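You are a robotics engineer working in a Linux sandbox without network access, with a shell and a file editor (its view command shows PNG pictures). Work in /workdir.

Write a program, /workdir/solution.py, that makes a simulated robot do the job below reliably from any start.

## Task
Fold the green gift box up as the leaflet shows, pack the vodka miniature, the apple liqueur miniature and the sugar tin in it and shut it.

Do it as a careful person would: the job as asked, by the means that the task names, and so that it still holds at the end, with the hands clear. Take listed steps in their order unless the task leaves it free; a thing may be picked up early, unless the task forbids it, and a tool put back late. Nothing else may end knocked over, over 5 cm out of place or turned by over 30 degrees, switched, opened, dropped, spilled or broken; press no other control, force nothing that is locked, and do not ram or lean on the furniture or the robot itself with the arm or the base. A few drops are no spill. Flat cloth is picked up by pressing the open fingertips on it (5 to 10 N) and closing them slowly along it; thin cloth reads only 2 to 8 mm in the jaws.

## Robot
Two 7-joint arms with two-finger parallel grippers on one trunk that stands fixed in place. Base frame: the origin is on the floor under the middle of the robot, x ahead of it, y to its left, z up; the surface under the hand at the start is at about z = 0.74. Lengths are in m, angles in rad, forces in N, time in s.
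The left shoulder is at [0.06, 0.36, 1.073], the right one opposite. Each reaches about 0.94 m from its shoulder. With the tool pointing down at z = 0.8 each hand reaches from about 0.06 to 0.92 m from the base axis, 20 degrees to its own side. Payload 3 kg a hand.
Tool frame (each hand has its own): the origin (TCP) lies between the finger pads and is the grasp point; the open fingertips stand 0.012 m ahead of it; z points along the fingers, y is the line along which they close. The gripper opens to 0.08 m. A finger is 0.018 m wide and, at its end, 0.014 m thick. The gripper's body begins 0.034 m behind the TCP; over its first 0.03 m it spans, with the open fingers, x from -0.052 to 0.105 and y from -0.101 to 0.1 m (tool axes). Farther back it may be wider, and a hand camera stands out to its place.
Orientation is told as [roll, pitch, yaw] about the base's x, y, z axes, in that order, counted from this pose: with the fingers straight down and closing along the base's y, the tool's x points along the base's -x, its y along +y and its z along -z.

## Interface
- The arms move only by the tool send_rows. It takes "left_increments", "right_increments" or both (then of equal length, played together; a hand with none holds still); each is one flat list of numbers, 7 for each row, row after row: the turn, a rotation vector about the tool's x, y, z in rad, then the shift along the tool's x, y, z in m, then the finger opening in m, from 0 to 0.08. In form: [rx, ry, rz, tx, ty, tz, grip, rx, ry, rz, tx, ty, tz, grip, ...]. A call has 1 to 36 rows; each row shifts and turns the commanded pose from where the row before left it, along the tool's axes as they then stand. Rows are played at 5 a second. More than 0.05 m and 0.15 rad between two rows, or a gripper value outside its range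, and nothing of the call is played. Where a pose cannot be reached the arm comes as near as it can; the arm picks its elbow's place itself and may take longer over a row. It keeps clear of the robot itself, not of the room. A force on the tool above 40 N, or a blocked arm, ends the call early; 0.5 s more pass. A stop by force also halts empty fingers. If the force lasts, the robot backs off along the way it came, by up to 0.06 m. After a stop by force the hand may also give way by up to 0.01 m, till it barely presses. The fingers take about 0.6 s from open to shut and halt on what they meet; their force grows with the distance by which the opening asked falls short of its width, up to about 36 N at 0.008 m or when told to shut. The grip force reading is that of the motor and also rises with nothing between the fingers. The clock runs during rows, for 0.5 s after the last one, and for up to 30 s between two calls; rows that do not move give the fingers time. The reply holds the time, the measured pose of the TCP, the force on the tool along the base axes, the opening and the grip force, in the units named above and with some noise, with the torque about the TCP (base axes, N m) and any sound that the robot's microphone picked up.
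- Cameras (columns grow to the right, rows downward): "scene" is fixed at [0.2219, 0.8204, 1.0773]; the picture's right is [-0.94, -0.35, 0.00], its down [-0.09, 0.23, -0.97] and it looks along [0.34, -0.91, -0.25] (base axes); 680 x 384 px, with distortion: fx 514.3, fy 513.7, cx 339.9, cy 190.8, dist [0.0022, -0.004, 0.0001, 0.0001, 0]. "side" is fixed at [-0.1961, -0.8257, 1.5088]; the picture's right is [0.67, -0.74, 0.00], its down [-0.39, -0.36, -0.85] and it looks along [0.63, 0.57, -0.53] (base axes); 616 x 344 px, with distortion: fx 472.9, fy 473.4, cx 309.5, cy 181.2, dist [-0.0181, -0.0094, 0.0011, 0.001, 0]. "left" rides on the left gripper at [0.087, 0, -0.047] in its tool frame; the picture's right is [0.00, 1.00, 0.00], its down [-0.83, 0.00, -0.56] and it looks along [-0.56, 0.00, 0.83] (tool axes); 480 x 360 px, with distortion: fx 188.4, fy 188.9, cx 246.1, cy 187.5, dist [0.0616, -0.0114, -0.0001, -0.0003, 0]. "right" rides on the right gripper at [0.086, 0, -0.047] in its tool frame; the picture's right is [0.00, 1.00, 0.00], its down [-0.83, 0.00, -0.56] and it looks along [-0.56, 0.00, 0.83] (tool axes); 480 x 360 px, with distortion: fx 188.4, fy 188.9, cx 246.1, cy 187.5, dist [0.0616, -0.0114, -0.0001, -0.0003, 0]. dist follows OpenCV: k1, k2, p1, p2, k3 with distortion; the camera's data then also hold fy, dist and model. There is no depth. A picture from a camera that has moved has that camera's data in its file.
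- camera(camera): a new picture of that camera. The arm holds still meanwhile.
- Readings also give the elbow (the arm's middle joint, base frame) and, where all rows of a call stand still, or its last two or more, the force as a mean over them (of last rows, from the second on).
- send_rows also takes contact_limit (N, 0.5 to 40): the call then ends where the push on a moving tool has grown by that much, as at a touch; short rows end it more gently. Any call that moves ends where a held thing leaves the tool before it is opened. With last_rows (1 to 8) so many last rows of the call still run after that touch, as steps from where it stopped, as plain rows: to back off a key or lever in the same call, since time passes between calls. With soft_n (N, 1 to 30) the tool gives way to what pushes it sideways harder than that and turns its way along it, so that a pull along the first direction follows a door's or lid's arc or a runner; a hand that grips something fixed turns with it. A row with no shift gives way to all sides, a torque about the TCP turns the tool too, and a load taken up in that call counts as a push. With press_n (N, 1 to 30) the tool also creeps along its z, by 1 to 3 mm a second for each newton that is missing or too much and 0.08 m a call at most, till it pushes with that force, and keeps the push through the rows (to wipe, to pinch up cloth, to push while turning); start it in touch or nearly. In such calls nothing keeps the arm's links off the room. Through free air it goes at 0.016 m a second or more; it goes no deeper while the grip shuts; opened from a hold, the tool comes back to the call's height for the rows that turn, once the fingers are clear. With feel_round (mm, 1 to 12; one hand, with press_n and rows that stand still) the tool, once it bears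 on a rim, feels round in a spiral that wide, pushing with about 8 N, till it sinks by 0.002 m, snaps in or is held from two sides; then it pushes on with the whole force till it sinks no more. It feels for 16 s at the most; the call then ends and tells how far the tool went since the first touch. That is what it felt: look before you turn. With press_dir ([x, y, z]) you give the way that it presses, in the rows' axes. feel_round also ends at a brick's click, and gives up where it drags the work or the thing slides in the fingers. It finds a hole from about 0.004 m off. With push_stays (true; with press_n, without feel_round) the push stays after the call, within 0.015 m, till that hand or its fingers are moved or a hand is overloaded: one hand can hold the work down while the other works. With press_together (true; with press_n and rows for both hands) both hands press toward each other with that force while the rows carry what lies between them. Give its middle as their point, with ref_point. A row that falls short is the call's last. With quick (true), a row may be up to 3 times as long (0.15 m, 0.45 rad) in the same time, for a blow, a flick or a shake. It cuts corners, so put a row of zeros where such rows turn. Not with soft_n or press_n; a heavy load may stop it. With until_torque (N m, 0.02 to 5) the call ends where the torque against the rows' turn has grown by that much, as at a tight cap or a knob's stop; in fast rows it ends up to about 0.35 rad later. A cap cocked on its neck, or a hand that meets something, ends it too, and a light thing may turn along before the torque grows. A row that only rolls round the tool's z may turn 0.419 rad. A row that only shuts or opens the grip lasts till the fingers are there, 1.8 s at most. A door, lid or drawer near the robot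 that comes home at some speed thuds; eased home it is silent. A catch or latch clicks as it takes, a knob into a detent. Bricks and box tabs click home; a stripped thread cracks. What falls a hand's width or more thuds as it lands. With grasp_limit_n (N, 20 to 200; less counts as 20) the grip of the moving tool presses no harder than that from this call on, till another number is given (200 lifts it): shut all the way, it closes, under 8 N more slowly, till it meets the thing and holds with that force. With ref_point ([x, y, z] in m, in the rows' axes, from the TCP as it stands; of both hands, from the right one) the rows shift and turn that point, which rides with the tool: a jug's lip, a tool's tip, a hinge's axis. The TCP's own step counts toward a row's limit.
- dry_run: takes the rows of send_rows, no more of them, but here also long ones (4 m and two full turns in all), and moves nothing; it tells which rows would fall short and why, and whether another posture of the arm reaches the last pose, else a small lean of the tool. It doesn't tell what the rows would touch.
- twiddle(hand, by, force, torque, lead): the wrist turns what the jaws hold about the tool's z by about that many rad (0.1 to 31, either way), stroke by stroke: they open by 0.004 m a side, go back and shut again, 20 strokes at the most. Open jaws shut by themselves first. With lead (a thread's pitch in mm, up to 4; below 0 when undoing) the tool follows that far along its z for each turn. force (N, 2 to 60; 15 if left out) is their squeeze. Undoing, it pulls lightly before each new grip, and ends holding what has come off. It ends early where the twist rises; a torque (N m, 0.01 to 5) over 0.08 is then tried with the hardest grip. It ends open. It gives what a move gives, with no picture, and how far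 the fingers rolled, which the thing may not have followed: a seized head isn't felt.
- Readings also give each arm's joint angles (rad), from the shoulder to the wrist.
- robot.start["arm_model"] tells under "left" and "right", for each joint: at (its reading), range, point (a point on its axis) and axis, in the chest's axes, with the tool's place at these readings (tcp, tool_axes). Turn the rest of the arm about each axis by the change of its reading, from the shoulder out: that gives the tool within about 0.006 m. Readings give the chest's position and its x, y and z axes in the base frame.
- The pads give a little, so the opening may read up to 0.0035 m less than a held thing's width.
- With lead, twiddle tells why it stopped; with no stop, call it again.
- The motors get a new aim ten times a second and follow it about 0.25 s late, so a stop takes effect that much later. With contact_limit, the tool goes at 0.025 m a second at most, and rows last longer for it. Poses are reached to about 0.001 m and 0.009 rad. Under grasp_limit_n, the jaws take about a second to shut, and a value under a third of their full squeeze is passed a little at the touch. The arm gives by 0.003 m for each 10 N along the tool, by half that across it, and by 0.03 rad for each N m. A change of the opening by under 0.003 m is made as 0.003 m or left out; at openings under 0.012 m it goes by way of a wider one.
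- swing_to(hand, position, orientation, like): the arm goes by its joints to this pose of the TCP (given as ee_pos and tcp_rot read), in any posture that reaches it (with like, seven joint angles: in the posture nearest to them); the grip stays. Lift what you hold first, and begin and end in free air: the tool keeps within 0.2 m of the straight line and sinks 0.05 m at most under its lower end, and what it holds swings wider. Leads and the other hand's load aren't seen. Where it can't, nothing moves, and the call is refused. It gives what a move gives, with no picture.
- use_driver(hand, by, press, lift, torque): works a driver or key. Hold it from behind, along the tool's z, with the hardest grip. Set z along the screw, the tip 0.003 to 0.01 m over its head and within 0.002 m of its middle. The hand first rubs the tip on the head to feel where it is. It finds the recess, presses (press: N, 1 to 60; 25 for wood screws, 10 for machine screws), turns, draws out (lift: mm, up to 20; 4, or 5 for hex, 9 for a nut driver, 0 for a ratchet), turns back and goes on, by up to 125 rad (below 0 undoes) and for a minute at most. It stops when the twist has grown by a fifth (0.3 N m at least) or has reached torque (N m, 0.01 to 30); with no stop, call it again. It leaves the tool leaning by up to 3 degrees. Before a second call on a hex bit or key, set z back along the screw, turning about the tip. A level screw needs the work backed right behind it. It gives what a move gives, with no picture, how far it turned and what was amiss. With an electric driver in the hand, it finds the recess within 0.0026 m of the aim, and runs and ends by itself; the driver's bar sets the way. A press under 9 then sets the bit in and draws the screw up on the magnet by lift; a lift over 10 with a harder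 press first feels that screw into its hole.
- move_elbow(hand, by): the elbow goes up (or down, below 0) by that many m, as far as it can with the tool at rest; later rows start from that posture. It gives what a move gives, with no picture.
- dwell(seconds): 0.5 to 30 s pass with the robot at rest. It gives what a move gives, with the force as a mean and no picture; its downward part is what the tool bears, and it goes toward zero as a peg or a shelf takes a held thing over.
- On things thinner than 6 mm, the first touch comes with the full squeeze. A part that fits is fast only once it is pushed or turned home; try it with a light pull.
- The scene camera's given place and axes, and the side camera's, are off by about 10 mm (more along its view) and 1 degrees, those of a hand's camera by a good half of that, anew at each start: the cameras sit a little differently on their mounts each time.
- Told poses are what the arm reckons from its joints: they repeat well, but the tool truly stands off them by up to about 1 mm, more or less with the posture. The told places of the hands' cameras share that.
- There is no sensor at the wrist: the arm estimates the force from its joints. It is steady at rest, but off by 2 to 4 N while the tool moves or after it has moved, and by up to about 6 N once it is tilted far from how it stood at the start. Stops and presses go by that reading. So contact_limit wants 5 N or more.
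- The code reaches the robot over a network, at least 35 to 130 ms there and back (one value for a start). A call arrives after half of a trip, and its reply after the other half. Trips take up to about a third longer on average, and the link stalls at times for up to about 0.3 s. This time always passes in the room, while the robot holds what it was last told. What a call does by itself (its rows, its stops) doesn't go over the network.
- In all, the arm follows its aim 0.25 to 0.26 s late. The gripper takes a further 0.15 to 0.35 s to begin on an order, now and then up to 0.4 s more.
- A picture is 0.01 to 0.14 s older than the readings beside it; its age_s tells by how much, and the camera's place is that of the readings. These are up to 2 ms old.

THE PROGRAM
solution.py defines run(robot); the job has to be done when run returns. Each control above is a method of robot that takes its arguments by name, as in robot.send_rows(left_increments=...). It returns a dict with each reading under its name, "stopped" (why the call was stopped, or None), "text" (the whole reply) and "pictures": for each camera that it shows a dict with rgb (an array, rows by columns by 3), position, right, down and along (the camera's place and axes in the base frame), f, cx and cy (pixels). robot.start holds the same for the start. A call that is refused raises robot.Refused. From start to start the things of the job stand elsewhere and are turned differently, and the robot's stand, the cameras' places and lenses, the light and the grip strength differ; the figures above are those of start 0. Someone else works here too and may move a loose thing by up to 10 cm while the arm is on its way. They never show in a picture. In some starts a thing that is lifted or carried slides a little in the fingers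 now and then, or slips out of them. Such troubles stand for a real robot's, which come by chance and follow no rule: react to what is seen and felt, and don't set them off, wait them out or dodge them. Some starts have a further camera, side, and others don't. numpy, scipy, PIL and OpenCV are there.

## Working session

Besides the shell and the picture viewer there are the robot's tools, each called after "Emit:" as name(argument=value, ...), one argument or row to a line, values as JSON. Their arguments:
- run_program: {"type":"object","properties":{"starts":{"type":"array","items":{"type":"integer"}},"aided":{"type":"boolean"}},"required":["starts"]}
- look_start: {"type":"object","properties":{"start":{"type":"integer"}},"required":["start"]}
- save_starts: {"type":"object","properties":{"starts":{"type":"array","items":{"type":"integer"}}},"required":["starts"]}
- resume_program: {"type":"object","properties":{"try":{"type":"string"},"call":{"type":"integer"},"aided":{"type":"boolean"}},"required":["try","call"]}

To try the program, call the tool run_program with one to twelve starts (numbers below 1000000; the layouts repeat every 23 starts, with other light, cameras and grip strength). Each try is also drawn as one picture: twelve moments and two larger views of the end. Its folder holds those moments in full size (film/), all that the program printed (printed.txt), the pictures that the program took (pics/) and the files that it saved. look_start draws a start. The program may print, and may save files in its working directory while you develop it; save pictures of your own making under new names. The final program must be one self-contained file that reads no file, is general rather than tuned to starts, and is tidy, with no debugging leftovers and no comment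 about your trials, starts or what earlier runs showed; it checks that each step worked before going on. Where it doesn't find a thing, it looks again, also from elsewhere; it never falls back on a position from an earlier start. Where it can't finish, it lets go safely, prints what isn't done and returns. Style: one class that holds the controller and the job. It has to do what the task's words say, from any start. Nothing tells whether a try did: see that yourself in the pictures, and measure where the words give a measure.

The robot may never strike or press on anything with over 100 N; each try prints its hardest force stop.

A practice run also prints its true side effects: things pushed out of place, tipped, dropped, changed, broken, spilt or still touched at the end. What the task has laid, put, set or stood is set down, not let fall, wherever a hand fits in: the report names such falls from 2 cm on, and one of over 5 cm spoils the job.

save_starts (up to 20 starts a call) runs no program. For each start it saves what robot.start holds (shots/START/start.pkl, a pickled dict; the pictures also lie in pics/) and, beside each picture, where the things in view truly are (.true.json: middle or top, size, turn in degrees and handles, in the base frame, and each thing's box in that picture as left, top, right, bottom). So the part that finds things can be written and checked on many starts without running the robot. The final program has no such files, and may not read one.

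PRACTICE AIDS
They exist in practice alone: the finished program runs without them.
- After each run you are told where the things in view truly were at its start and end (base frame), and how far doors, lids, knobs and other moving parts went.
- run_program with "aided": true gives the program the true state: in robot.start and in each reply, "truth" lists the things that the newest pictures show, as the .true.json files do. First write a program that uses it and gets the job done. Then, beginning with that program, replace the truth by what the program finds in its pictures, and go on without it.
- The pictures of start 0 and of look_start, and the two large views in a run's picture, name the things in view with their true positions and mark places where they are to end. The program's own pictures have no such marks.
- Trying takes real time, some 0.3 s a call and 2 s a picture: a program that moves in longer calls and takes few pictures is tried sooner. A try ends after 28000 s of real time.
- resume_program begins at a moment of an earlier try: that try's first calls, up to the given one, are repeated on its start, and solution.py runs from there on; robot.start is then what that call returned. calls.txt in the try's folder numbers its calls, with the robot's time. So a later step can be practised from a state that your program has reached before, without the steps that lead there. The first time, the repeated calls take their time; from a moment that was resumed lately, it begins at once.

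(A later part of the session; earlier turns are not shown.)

View /workdir/v/m.png

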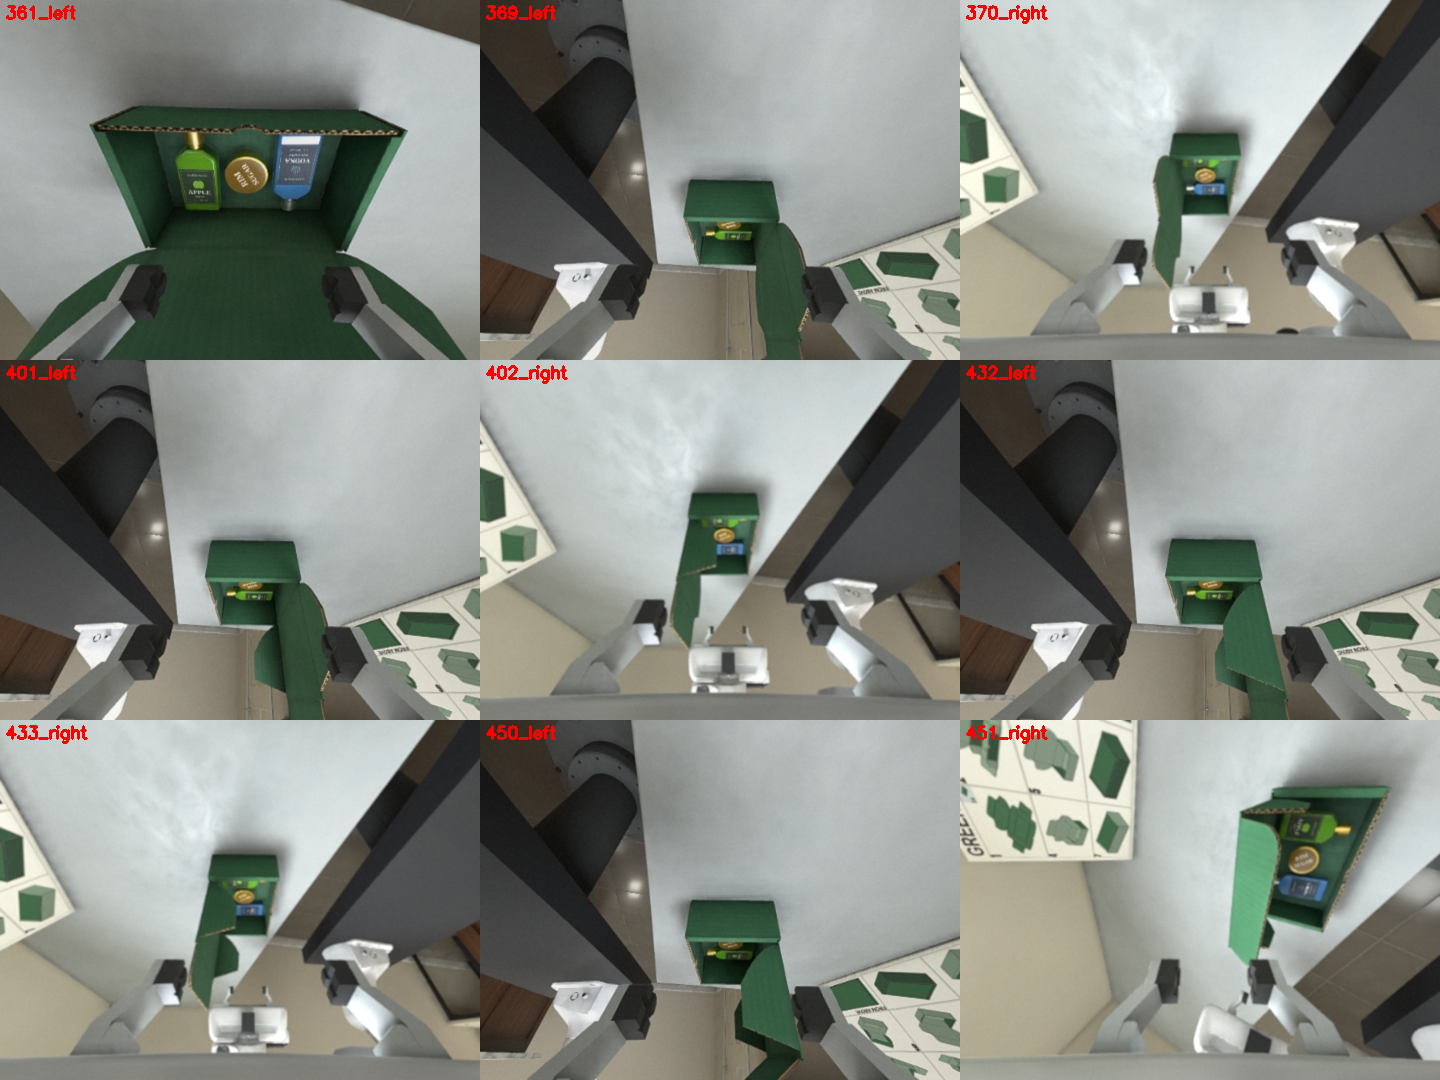

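Emit:
run_program(
  starts=[212,213,214,215,216,217],
)

```text
start 212: the program ran to its end; ended at 1019 s after 476 calls; force stops 0; side effects: none; picture: runs/078_start212/film.png
truly, at the start (base frame, m): green gift box middle [0.471, 0.147, 0.741], turned -79.0 degrees; vodka miniature middle [0.66, -0.153, 0.75], turned 3.0 degrees; green gift box inside top [0.475, 0.148, 0.743], turned -79.0 degrees; apple liqueur miniature middle [0.69, -0.038, 0.75], turned -108.0 degrees; sugar tin middle [0.605, 0.422, 0.749], turned 95.0 degrees; green gift box left lid wing middle [0.632, 0.295, 0.741], turned to 0.0 degrees (shut 90.0, open 0.0); green gift box left back ear middle [0.538, 0.289, 0.741], turned to 0.0 degrees (shut 90.0, open 0.0); green gift box right inner wall middle [0.509, -0.053, 0.741], turned to 0.0 degrees (shut 90.0, open 0.0); green gift box right wall top middle [0.503, -0.02, 0.741], turned to 0.0 degrees (shut 90.0, open 0.0); green gift box left inner wall middle [0.433, 0.348, 0.741], turned to 0.0 degrees (shut 90.0, open 0.0); green gift box left wall top middle [0.44, 0.314, 0.741], turned to 0.0 degrees (shut 90.0, open 0.0); green gift box left outer wall middle [0.446, 0.28, 0.741], turned to 0.0 degrees (shut 90.0, open 0.0); green gift box right outer wall middle [0.497, 0.015, 0.741], turned to 0.0 degrees (shut 90.0, open 0.0); green gift box right back ear middle [0.585, 0.039, 0.741], turned to 0.0 degrees (shut 90.0, open 0.0); green gift box lid middle [0.653, 0.182, 0.741], turned to -0.0 degrees (shut 90.0, open 0.0); green gift box back wall middle [0.563, 0.165, 0.741], turned to -0.0 degrees (shut 90.0, open 0.0)
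truly, at the end (base frame, m): green gift box middle [0.495, 0.164, 0.741], turned -87.0 degrees; vodka miniature middle [0.494, 0.214, 0.753], turned -86.0 degrees; green gift box inside top [0.499, 0.164, 0.743], turned -87.0 degrees; sugar tin middle [0.495, 0.163, 0.752], turned 98.0 degrees; green gift box left wall top middle [0.49, 0.264, 0.805], turned to 81.8 degrees (shut 90.0, open 0.0); green gift box left outer wall middle [0.489, 0.267, 0.773], turned to 89.6 degrees (shut 90.0, open 0.0); green gift box left lid wing middle [0.49, 0.256, 0.779], turned to 89.5 degrees (shut 90.0, open 0.0); green gift box left inner wall middle [0.49, 0.26, 0.774], turned to 97.5 degrees (shut 90.0, open 0.0); green gift box left front ear middle [0.455, 0.262, 0.772], turned to 89.5 degrees (shut 90.0, open 0.0); green gift box left back ear middle [0.523, 0.266, 0.771], turned to 89.6 degrees (shut 90.0, open 0.0); green gift box lid middle [0.495, 0.164, 0.802], turned to 91.1 degrees (shut 90.0, open 0.0); green gift box right wall top middle [0.501, 0.064, 0.805], turned to 82.0 degrees (shut 90.0, open 0.0); green gift box tuck flap middle [0.436, 0.16, 0.772], turned to 88.5 degrees (shut 90.0, open 0.0); green gift box front wall middle [0.433, 0.16, 0.773], turned to 89.2 degrees (shut 90.0, open 0.0); green gift box back wall middle [0.556, 0.167, 0.773], turned to 91.1 degrees (shut 90.0, open 0.0); green gift box right outer wall middle [0.501, 0.06, 0.773], turned to 89.6 degrees (shut 90.0, open 0.0)
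truly, parts that move: green gift box left lid wing turns from 90 (shut) to 0 (open) degrees: 0 at the start, 0 to 151.3 on the way, 89.5 at the end; green gift box left back ear turns from 90 (shut) to 0 (open) degrees: 0 at the start, 0 to 146 on the way, 89.6 at the end; green gift box right inner wall turns from 90 (shut) to 0 (open) degrees: 0 at the start, -1.1 to 112 on the way, 97.2 at the end; green gift box right wall top turns from 90 (shut) to 0 (open) degrees: 0 at the start, -1.7 to 99.2 on the way, 82 at the end; green gift box left inner wall turns from 90 (shut) to 0 (open) degrees: 0 at the start, -1.1 to 113.6 on the way, 97.5 at the end; green gift box left wall top turns from 90 (shut) to 0 (open) degrees: 0 at the start, -1.6 to 98.8 on the way, 81.8 at the end; green gift box left outer wall turns from 90 (shut) to 0 (open) degrees: 0 at the start, -7.2 to 90.4 on the way, 89.6 at the end; green gift box right outer wall turns from 90 (shut) to 0 (open) degrees: 0 at the start, -7.3 to 90.4 on the way, 89.6 at the end
Could not pack the vodka miniature: stopped in row 23 (right hand): the held thing left the tool; the commanded pose is now the measured one
Could not bend the right wing: the right wing does not stay folded
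The box is folded, packed and shut.

start 213: the program ran to its end; ended at 883 s after 416 calls; force stops 0; side effects: none; picture: runs/078_start213/film.png
truly, at the start (base frame, m): green gift box middle [0.564, -0.011, 0.741], turned -76.0 degrees; vodka miniature middle [0.47, -0.332, 0.75], turned -119.0 degrees; green gift box inside top [0.568, -0.01, 0.743], turned -76.0 degrees; apple liqueur miniature middle [0.737, -0.268, 0.75], turned -115.0 degrees; sugar tin middle [0.525, 0.301, 0.749], turned 44.0 degrees; green gift box left back ear middle [0.624, 0.134, 0.741], turned to 0.0 degrees (shut 90.0, open 0.0); green gift box left lid wing middle [0.717, 0.144, 0.741], turned to 0.0 degrees (shut 90.0, open 0.0); green gift box left wall top middle [0.524, 0.154, 0.741], turned to 0.0 degrees (shut 90.0, open 0.0); green gift box left inner wall middle [0.516, 0.187, 0.741], turned to 0.0 degrees (shut 90.0, open 0.0); green gift box left outer wall middle [0.533, 0.12, 0.741], turned to 0.0 degrees (shut 90.0, open 0.0); green gift box lid middle [0.744, 0.032, 0.741], turned to -0.0 degrees (shut 90.0, open 0.0); green gift box back wall middle [0.655, 0.011, 0.741], turned to -0.0 degrees (shut 90.0, open 0.0); green gift box tuck flap middle [0.829, 0.052, 0.741], turned to -0.0 degrees (shut 90.0, open 0.0); green gift box right front ear middle [0.505, -0.157, 0.741], turned to -0.0 degrees (shut 90.0, open 0.0); green gift box left front ear middle [0.445, 0.091, 0.741], turned to -0.0 degrees (shut 90.0, open 0.0); green gift box right inner wall middle [0.612, -0.21, 0.741], turned to 0.0 degrees (shut 90.0, open 0.0)
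truly, at the end (base frame, m): green gift box middle [0.514, 0.0, 0.741], turned -89.0 degrees; vodka miniature middle [0.514, 0.049, 0.753], turned -87.0 degrees; green gift box inside top [0.518, 0.0, 0.743], turned -89.0 degrees; apple liqueur miniature middle [0.517, -0.049, 0.753], turned -89.0 degrees; sugar tin middle [0.514, 0.0, 0.752], turned 45.0 degrees; green gift box left wall top middle [0.512, 0.1, 0.805], turned to 81.1 degrees (shut 90.0, open 0.0); green gift box left outer wall middle [0.512, 0.103, 0.773], turned to 89.6 degrees (shut 90.0, open 0.0); green gift box left lid wing middle [0.512, 0.092, 0.779], turned to 89.2 degrees (shut 90.0, open 0.0); green gift box left inner wall middle [0.512, 0.096, 0.775], turned to 98.2 degrees (shut 90.0, open 0.0); green gift box left front ear middle [0.478, 0.099, 0.772], turned to 89.5 degrees (shut 90.0, open 0.0); green gift box left back ear middle [0.545, 0.101, 0.771], turned to 89.6 degrees (shut 90.0, open 0.0); green gift box lid middle [0.515, 0.0, 0.802], turned to 91.0 degrees (shut 90.0, open 0.0); green gift box right wall top middle [0.517, -0.1, 0.805], turned to 81.3 degrees (shut 90.0, open 0.0); green gift box tuck flap middle [0.455, -0.001, 0.772], turned to 88.6 degrees (shut 90.0, open 0.0); green gift box front wall middle [0.452, -0.002, 0.773], turned to 89.2 degrees (shut 90.0, open 0.0); green gift box back wall middle [0.575, 0.001, 0.773], turned to 91.2 degrees (shut 90.0, open 0.0)
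truly, parts that move: green gift box left back ear turns from 90 (shut) to 0 (open) degrees: 0 at the start, 0 to 146.8 on the way, 89.6 at the end; green gift box left lid wing turns from 90 (shut) to 0 (open) degrees: 0 at the start, 0 to 150.9 on the way, 89.2 at the end; green gift box left wall top turns from 90 (shut) to 0 (open) degrees: 0 at the start, -1.8 to 99.1 on the way, 81.1 at the end; green gift box left inner wall turns from 90 (shut) to 0 (open) degrees: 0 at the start, -1.2 to 113.3 on the way, 98.2 at the end; green gift box left outer wall turns from 90 (shut) to 0 (open) degrees: 0 at the start, -7.6 to 90.4 on the way, 89.6 at the end; green gift box lid turns from 90 (shut) to 0 (open) degrees: -0 at the start, -4.7 to 91 on the way, 91 at the end; green gift box back wall turns from 90 (shut) to 0 (open) degrees: -0 at the start, -0.2 to 91.2 on the way, 91.2 at the end; green gift box tuck flap turns from 90 (shut) to 0 (open) degrees: -0 at the start, -1.5 to 111.5 on the way, 88.6 at the end
The box is folded, packed and shut.

start 214: the program ran to its end; ended at 912 s after 434 calls; force stops 0; side effects: none; picture: runs/078_start214/film.png
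truly, at the start (base frame, m): green gift box middle [0.503, 0.148, 0.741], turned -110.0 degrees; vodka miniature middle [0.533, -0.243, 0.75], turned 98.0 degrees; green gift box inside top [0.507, 0.146, 0.743], turned -110.0 degrees; apple liqueur miniature middle [0.635, -0.138, 0.75], turned -30.0 degrees; sugar tin middle [0.699, 0.362, 0.749], turned -25.0 degrees; green gift box left wall top middle [0.56, 0.307, 0.741], turned to 0.0 degrees (shut 90.0, open 0.0); green gift box left inner wall middle [0.572, 0.34, 0.741], turned to 0.0 degrees (shut 90.0, open 0.0); green gift box left outer wall middle [0.549, 0.275, 0.741], turned to 0.0 degrees (shut 90.0, open 0.0); green gift box left back ear middle [0.632, 0.237, 0.741], turned to 0.0 degrees (shut 90.0, open 0.0); green gift box left front ear middle [0.46, 0.298, 0.741], turned to -0.0 degrees (shut 90.0, open 0.0); green gift box left lid wing middle [0.717, 0.194, 0.741], turned to 0.0 degrees (shut 90.0, open 0.0); green gift box back wall middle [0.591, 0.116, 0.741], turned to -0.0 degrees (shut 90.0, open 0.0); green gift box front wall middle [0.416, 0.179, 0.741], turned to 0.0 degrees (shut 90.0, open 0.0); green gift box lid middle [0.677, 0.085, 0.741], turned to -0.0 degrees (shut 90.0, open 0.0); green gift box right lid wing middle [0.639, -0.024, 0.741], turned to 0.0 degrees (shut 90.0, open 0.0); green gift box right back ear middle [0.546, -0.003, 0.741], turned to 0.0 degrees (shut 90.0, open 0.0)
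truly, at the end (base frame, m): green gift box middle [0.48, 0.09, 0.741], turned -87.0 degrees; vodka miniature middle [0.478, 0.139, 0.753], turned 94.0 degrees; green gift box inside top [0.484, 0.09, 0.743], turned -87.0 degrees; apple liqueur miniature middle [0.484, 0.041, 0.753], turned -86.0 degrees; sugar tin middle [0.481, 0.089, 0.752], turned 49.0 degrees; green gift box left wall top middle [0.475, 0.19, 0.805], turned to 80.9 degrees (shut 90.0, open 0.0); green gift box left outer wall middle [0.475, 0.193, 0.773], turned to 89.6 degrees (shut 90.0, open 0.0); green gift box left inner wall middle [0.475, 0.186, 0.775], turned to 98.3 degrees (shut 90.0, open 0.0); green gift box left lid wing middle [0.475, 0.182, 0.779], turned to 90.2 degrees (shut 90.0, open 0.0); green gift box left front ear middle [0.44, 0.188, 0.772], turned to 89.5 degrees (shut 90.0, open 0.0); green gift box left back ear middle [0.508, 0.192, 0.771], turned to 89.6 degrees (shut 90.0, open 0.0); green gift box lid middle [0.481, 0.09, 0.802], turned to 91.0 degrees (shut 90.0, open 0.0); green gift box right wall top middle [0.486, -0.01, 0.805], turned to 81.3 degrees (shut 90.0, open 0.0); green gift box tuck flap middle [0.422, 0.087, 0.772], turned to 88.6 degrees (shut 90.0, open 0.0); green gift box front wall middle [0.419, 0.087, 0.773], turned to 89.2 degrees (shut 90.0, open 0.0); green gift box back wall middle [0.541, 0.094, 0.773], turned to 91.2 degrees (shut 90.0, open 0.0)
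truly, parts that move: green gift box left wall top turns from 90 (shut) to 0 (open) degrees: 0 at the start, -1.8 to 99.2 on the way, 80.9 at the end; green gift box left inner wall turns from 90 (shut) to 0 (open) degrees: 0 at the start, -1.2 to 113.6 on the way, 98.3 at the end; green gift box left outer wall turns from 90 (shut) to 0 (open) degrees: 0 at the start, -7.3 to 90.4 on the way, 89.6 at the end; green gift box left back ear turns from 90 (shut) to 0 (open) degrees: 0 at the start, 0 to 146.1 on the way, 89.6 at the end; green gift box left front ear turns from 90 (shut) to 0 (open) degrees: -0 at the start, -28.9 to 146.5 on the way, 89.5 at the end; green gift box left lid wing turns from 90 (shut) to 0 (open) degrees: 0 at the start, 0 to 152.8 on the way, 90.2 at the end; green gift box back wall turns from 90 (shut) to 0 (open) degrees: -0 at the start, -0 to 91.2 on the way, 91.2 at the end; green gift box front wall turns from 90 (shut) to 0 (open) degrees: 0 at the start, 0 to 148.6 on the way, 89.2 at the end
Could not pack the sugar tin: the sugar tin is not between the fingers
The box is folded, packed and shut.

start 215: the program ran to its end; ended at 858 s after 419 calls; force stops 0; side effects: none; picture: runs/078_start215/film.png
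truly, at the start (base frame, m): green gift box middle [0.449, 0.073, 0.741], turned -112.0 degrees; vodka miniature middle [0.423, -0.274, 0.75], turned -49.0 degrees; green gift box inside top [0.452, 0.072, 0.743], turned -112.0 degrees; apple liqueur miniature middle [0.623, -0.238, 0.75], turned -120.0 degrees; sugar tin middle [0.699, 0.236, 0.749], turned 122.0 degrees; green gift box right lid wing middle [0.578, -0.103, 0.741], turned to 0.0 degrees (shut 90.0, open 0.0); green gift box right back ear middle [0.487, -0.079, 0.741], turned to 0.0 degrees (shut 90.0, open 0.0); green gift box left inner wall middle [0.524, 0.263, 0.741], turned to 0.0 degrees (shut 90.0, open 0.0); green gift box left wall top middle [0.512, 0.231, 0.741], turned to 0.0 degrees (shut 90.0, open 0.0); green gift box right inner wall middle [0.373, -0.116, 0.741], turned to 0.0 degrees (shut 90.0, open 0.0); green gift box left back ear middle [0.581, 0.158, 0.741], turned to 0.0 degrees (shut 90.0, open 0.0); green gift box tuck flap middle [0.702, -0.028, 0.741], turned to -0.0 degrees (shut 90.0, open 0.0); green gift box left outer wall middle [0.499, 0.199, 0.741], turned to 0.0 degrees (shut 90.0, open 0.0); green gift box right wall top middle [0.386, -0.085, 0.741], turned to 0.0 degrees (shut 90.0, open 0.0); green gift box lid middle [0.62, 0.005, 0.741], turned to -0.0 degrees (shut 90.0, open 0.0); green gift box right outer wall middle [0.399, -0.052, 0.741], turned to 0.0 degrees (shut 90.0, open 0.0)
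truly, at the end (base frame, m): green gift box middle [0.441, 0.04, 0.741], turned -88.0 degrees; vodka miniature middle [0.438, 0.089, 0.753], turned -88.0 degrees; green gift box inside top [0.445, 0.04, 0.743], turned -88.0 degrees; apple liqueur miniature middle [0.442, -0.009, 0.753], turned -89.0 degrees; sugar tin middle [0.441, 0.038, 0.752], turned 124.0 degrees; green gift box left wall top middle [0.438, 0.14, 0.805], turned to 81.0 degrees (shut 90.0, open 0.0); green gift box left outer wall middle [0.438, 0.143, 0.773], turned to 89.6 degrees (shut 90.0, open 0.0); green gift box left inner wall middle [0.438, 0.136, 0.775], turned to 98.2 degrees (shut 90.0, open 0.0); green gift box left lid wing middle [0.438, 0.132, 0.779], turned to 90.0 degrees (shut 90.0, open 0.0); green gift box left front ear middle [0.403, 0.139, 0.772], turned to 89.5 degrees (shut 90.0, open 0.0); green gift box left back ear middle [0.471, 0.141, 0.771], turned to 89.6 degrees (shut 90.0, open 0.0); green gift box lid middle [0.441, 0.04, 0.802], turned to 91.1 degrees (shut 90.0, open 0.0); green gift box right wall top middle [0.443, -0.06, 0.805], turned to 80.6 degrees (shut 90.0, open 0.0); green gift box tuck flap middle [0.382, 0.038, 0.772], turned to 88.5 degrees (shut 90.0, open 0.0); green gift box front wall middle [0.379, 0.038, 0.773], turned to 89.2 degrees (shut 90.0, open 0.0); green gift box back wall middle [0.501, 0.041, 0.773], turned to 91.1 degrees (shut 90.0, open 0.0)
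truly, parts that move: green gift box right lid wing turns from 90 (shut) to 0 (open) degrees: 0 at the start, 0 to 152.2 on the way, 89.9 at the end; green gift box right back ear turns from 90 (shut) to 0 (open) degrees: 0 at the start, 0 to 145.8 on the way, 89.5 at the end; green gift box left inner wall turns from 90 (shut) to 0 (open) degrees: 0 at the start, -1 to 112.8 on the way, 98.2 at the end; green gift box left wall top turns from 90 (shut) to 0 (open) degrees: 0 at the start, -1.6 to 99.1 on the way, 81 at the end; green gift box right inner wall turns from 90 (shut) to 0 (open) degrees: 0 at the start, -1.1 to 114.2 on the way, 98.6 at the end; green gift box left back ear turns from 90 (shut) to 0 (open) degrees: 0 at the start, 0 to 146.4 on the way, 89.6 at the end; green gift box tuck flap turns from 90 (shut) to 0 (open) degrees: -0 at the start, -1.4 to 110.2 on the way, 88.5 at the end; green gift box left outer wall turns from 90 (shut) to 0 (open) degrees: 0 at the start, -7.2 to 90.4 on the way, 89.6 at the end
The box is folded, packed and shut.

start 216: the program ran to its end; ended at 862 s after 414 calls; force stops 0; side effects: none; picture: runs/078_start216/film.png
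truly, at the start (base frame, m): green gift box middle [0.415, 0.116, 0.741], turned -86.0 degrees; vodka miniature middle [0.359, -0.191, 0.75], turned 85.0 degrees; green gift box inside top [0.419, 0.116, 0.743], turned -86.0 degrees; apple liqueur miniature middle [0.572, -0.144, 0.75], turned 51.0 degrees; sugar tin middle [0.734, 0.337, 0.749], turned 168.0 degrees; green gift box left back ear middle [0.498, 0.249, 0.741], turned to 0.0 degrees (shut 90.0, open 0.0); green gift box left lid wing middle [0.592, 0.244, 0.741], turned to 0.0 degrees (shut 90.0, open 0.0); green gift box left wall top middle [0.403, 0.285, 0.741], turned to 0.0 degrees (shut 90.0, open 0.0); green gift box left inner wall middle [0.401, 0.319, 0.741], turned to 0.0 degrees (shut 90.0, open 0.0); green gift box left outer wall middle [0.406, 0.25, 0.741], turned to 0.0 degrees (shut 90.0, open 0.0); green gift box back wall middle [0.508, 0.122, 0.741], turned to -0.0 degrees (shut 90.0, open 0.0); gift box leaflet middle [0.858, -0.023, 0.873], turned -96.0 degrees; green gift box lid middle [0.599, 0.129, 0.741], turned to -0.0 degrees (shut 90.0, open 0.0); green gift box left front ear middle [0.315, 0.236, 0.741], turned to -0.0 degrees (shut 90.0, open 0.0); green gift box right lid wing middle [0.609, 0.014, 0.741], turned to 0.0 degrees (shut 90.0, open 0.0); green gift box right inner wall middle [0.43, -0.088, 0.741], turned to 0.0 degrees (shut 90.0, open 0.0)
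truly, at the end (base frame, m): green gift box middle [0.45, 0.11, 0.741], turned -90.0 degrees; vodka miniature middle [0.451, 0.16, 0.753], turned 91.0 degrees; green gift box inside top [0.454, 0.11, 0.743], turned -90.0 degrees; apple liqueur miniature middle [0.449, 0.061, 0.753], turned 91.0 degrees; sugar tin middle [0.448, 0.109, 0.752], turned 168.0 degrees; green gift box left wall top middle [0.45, 0.21, 0.805], turned to 79.0 degrees (shut 90.0, open 0.0); green gift box left outer wall middle [0.45, 0.213, 0.773], turned to 89.7 degrees (shut 90.0, open 0.0); green gift box left inner wall middle [0.45, 0.206, 0.775], turned to 100.3 degrees (shut 90.0, open 0.0); green gift box left lid wing middle [0.45, 0.202, 0.779], turned to 89.3 degrees (shut 90.0, open 0.0); green gift box left front ear middle [0.415, 0.21, 0.772], turned to 89.6 degrees (shut 90.0, open 0.0); green gift box left back ear middle [0.483, 0.21, 0.771], turned to 89.6 degrees (shut 90.0, open 0.0); green gift box lid middle [0.45, 0.11, 0.802], turned to 91.1 degrees (shut 90.0, open 0.0); green gift box right wall top middle [0.45, 0.009, 0.805], turned to 79.6 degrees (shut 90.0, open 0.0); green gift box tuck flap middle [0.391, 0.11, 0.772], turned to 88.5 degrees (shut 90.0, open 0.0); green gift box front wall middle [0.388, 0.11, 0.773], turned to 89.2 degrees (shut 90.0, open 0.0); green gift box back wall middle [0.511, 0.11, 0.773], turned to 91.1 degrees (shut 90.0, open 0.0)
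truly, parts that move: green gift box left back ear turns from 90 (shut) to 0 (open) degrees: 0 at the start, 0 to 146.3 on the way, 89.6 at the end; green gift box left lid wing turns from 90 (shut) to 0 (open) degrees: 0 at the start, 0 to 151.1 on the way, 89.3 at the end; green gift box left wall top turns from 90 (shut) to 0 (open) degrees: 0 at the start, -1.7 to 99.2 on the way, 79 at the end; green gift box left inner wall turns from 90 (shut) to 0 (open) degrees: 0 at the start, -1.1 to 119.9 on the way, 100.3 at the end; green gift box left outer wall turns from 90 (shut) to 0 (open) degrees: 0 at the start, -7.1 to 90.4 on the way, 89.7 at the end; green gift box back wall turns from 90 (shut) to 0 (open) degrees: -0 at the start, -0.3 to 91.2 on the way, 91.1 at the end; green gift box lid turns from 90 (shut) to 0 (open) degrees: -0 at the start, -5.5 to 91.1 on the way, 91.1 at the end; green gift box left front ear turns from 90 (shut) to 0 (open) degrees: -0 at the start, -28 to 146.3 on the way, 89.6 at the end
The box is folded, packed and shut.

start 217: the program ran to its end; ended at 940 s after 441 calls; force stops 0; side effects: none; picture: runs/078_start217/film.png
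truly, at the start (base frame, m): green gift box middle [0.568, 0.02, 0.741], turned -27.0 degrees; vodka miniature middle [0.467, -0.19, 0.75], turned 92.0 degrees; green gift box inside top [0.57, 0.023, 0.743], turned -27.0 degrees; apple liqueur miniature middle [0.612, -0.195, 0.75], turned -113.0 degrees; sugar tin middle [0.572, 0.376, 0.749], turned -139.0 degrees; green gift box left lid wing middle [0.55, 0.237, 0.741], turned to 0.0 degrees (shut 90.0, open 0.0); green gift box left back ear middle [0.497, 0.159, 0.741], turned to 0.0 degrees (shut 90.0, open 0.0); green gift box lid middle [0.652, 0.183, 0.741], turned to -0.0 degrees (shut 90.0, open 0.0); green gift box right front ear middle [0.639, -0.12, 0.741], turned to -0.0 degrees (shut 90.0, open 0.0); green gift box back wall middle [0.61, 0.102, 0.741], turned to -0.0 degrees (shut 90.0, open 0.0); green gift box front wall middle [0.525, -0.063, 0.741], turned to 0.0 degrees (shut 90.0, open 0.0); green gift box tuck flap middle [0.693, 0.261, 0.741], turned to -0.0 degrees (shut 90.0, open 0.0); green gift box left outer wall middle [0.448, 0.081, 0.741], turned to 0.0 degrees (shut 90.0, open 0.0); green gift box left wall top middle [0.417, 0.098, 0.741], turned to 0.0 degrees (shut 90.0, open 0.0); green gift box right outer wall middle [0.688, -0.042, 0.741], turned to 0.0 degrees (shut 90.0, open 0.0); green gift box left inner wall middle [0.386, 0.113, 0.741], turned to 0.0 degrees (shut 90.0, open 0.0)
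truly, at the end (base frame, m): green gift box middle [0.464, 0.107, 0.741], turned -91.0 degrees; vodka miniature middle [0.468, 0.157, 0.753], turned 88.0 degrees; green gift box inside top [0.468, 0.107, 0.743], turned -91.0 degrees; apple liqueur miniature middle [0.464, 0.059, 0.753], turned -90.0 degrees; sugar tin middle [0.465, 0.106, 0.752], turned -139.0 degrees; green gift box left wall top middle [0.465, 0.207, 0.805], turned to 80.4 degrees (shut 90.0, open 0.0); green gift box left outer wall middle [0.465, 0.21, 0.773], turned to 89.6 degrees (shut 90.0, open 0.0); green gift box left lid wing middle [0.466, 0.199, 0.779], turned to 89.5 degrees (shut 90.0, open 0.0); green gift box left inner wall middle [0.465, 0.203, 0.775], turned to 98.8 degrees (shut 90.0, open 0.0); green gift box left front ear middle [0.431, 0.207, 0.772], turned to 89.5 degrees (shut 90.0, open 0.0); green gift box left back ear middle [0.499, 0.206, 0.771], turned to 89.6 degrees (shut 90.0, open 0.0); green gift box lid middle [0.464, 0.107, 0.802], turned to 91.0 degrees (shut 90.0, open 0.0); green gift box right wall top middle [0.463, 0.007, 0.805], turned to 80.0 degrees (shut 90.0, open 0.0); green gift box tuck flap middle [0.405, 0.108, 0.772], turned to 88.6 degrees (shut 90.0, open 0.0); green gift box front wall middle [0.402, 0.108, 0.773], turned to 89.2 degrees (shut 90.0, open 0.0); green gift box back wall middle [0.525, 0.106, 0.773], turned to 91.2 degrees (shut 90.0, open 0.0)
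truly, parts that move: green gift box left lid wing turns from 90 (shut) to 0 (open) degrees: 0 at the start, 0 to 151.4 on the way, 89.5 at the end; green gift box left back ear turns from 90 (shut) to 0 (open) degrees: 0 at the start, 0 to 145.8 on the way, 89.6 at the end; green gift box lid turns from 90 (shut) to 0 (open) degrees: -0 at the start, -4.6 to 91 on the way, 91 at the end; green gift box right front ear turns from 90 (shut) to 0 (open) degrees: -0 at the start, -27.8 to 147.2 on the way, 89.5 at the end; green gift box back wall turns from 90 (shut) to 0 (open) degrees: -0 at the start, -0.3 to 91.2 on the way, 91.2 at the end; green gift box front wall turns from 90 (shut) to 0 (open) degrees: 0 at the start, 0 to 148.3 on the way, 89.2 at the end; green gift box tuck flap turns from 90 (shut) to 0 (open) degrees: -0 at the start, -1.6 to 110.5 on the way, 88.6 at the end; green gift box left outer wall turns from 90 (shut) to 0 (open) degrees: 0 at the start, -7.2 to 90.4 on the way, 89.6 at the end
The box is folded, packed and shut.
```

```bash
cd /workdir; ls runs/078_start212/pics/*.png | tail -14 | tr '\n' ' '; n=$(ls runs/078_start212/pics/*.png | wc -l); python3 dev/tools.py 078_start212 'pics/*.png' 4 400 $((n-20)) $((n-4))
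```

```text
runs/078_start212/pics/464_left.png runs/078_start212/pics/465_right.png runs/078_start212/pics/477_left.png runs/078_start212/pics/478_right.png runs/078_start212/pics/482_left.png runs/078_start212/pics/483_right.png runs/078_start212/pics/495_left.png runs/078_start212/pics/496_right.png runs/078_start212/pics/500_left.png runs/078_start212/pics/501_right.png runs/078_start212/pics/515_left.png runs/078_start212/pics/516_right.png runs/078_start212/pics/528_left.png runs/078_start212/pics/529_right.png /workdir/runs/078_start212 134
```

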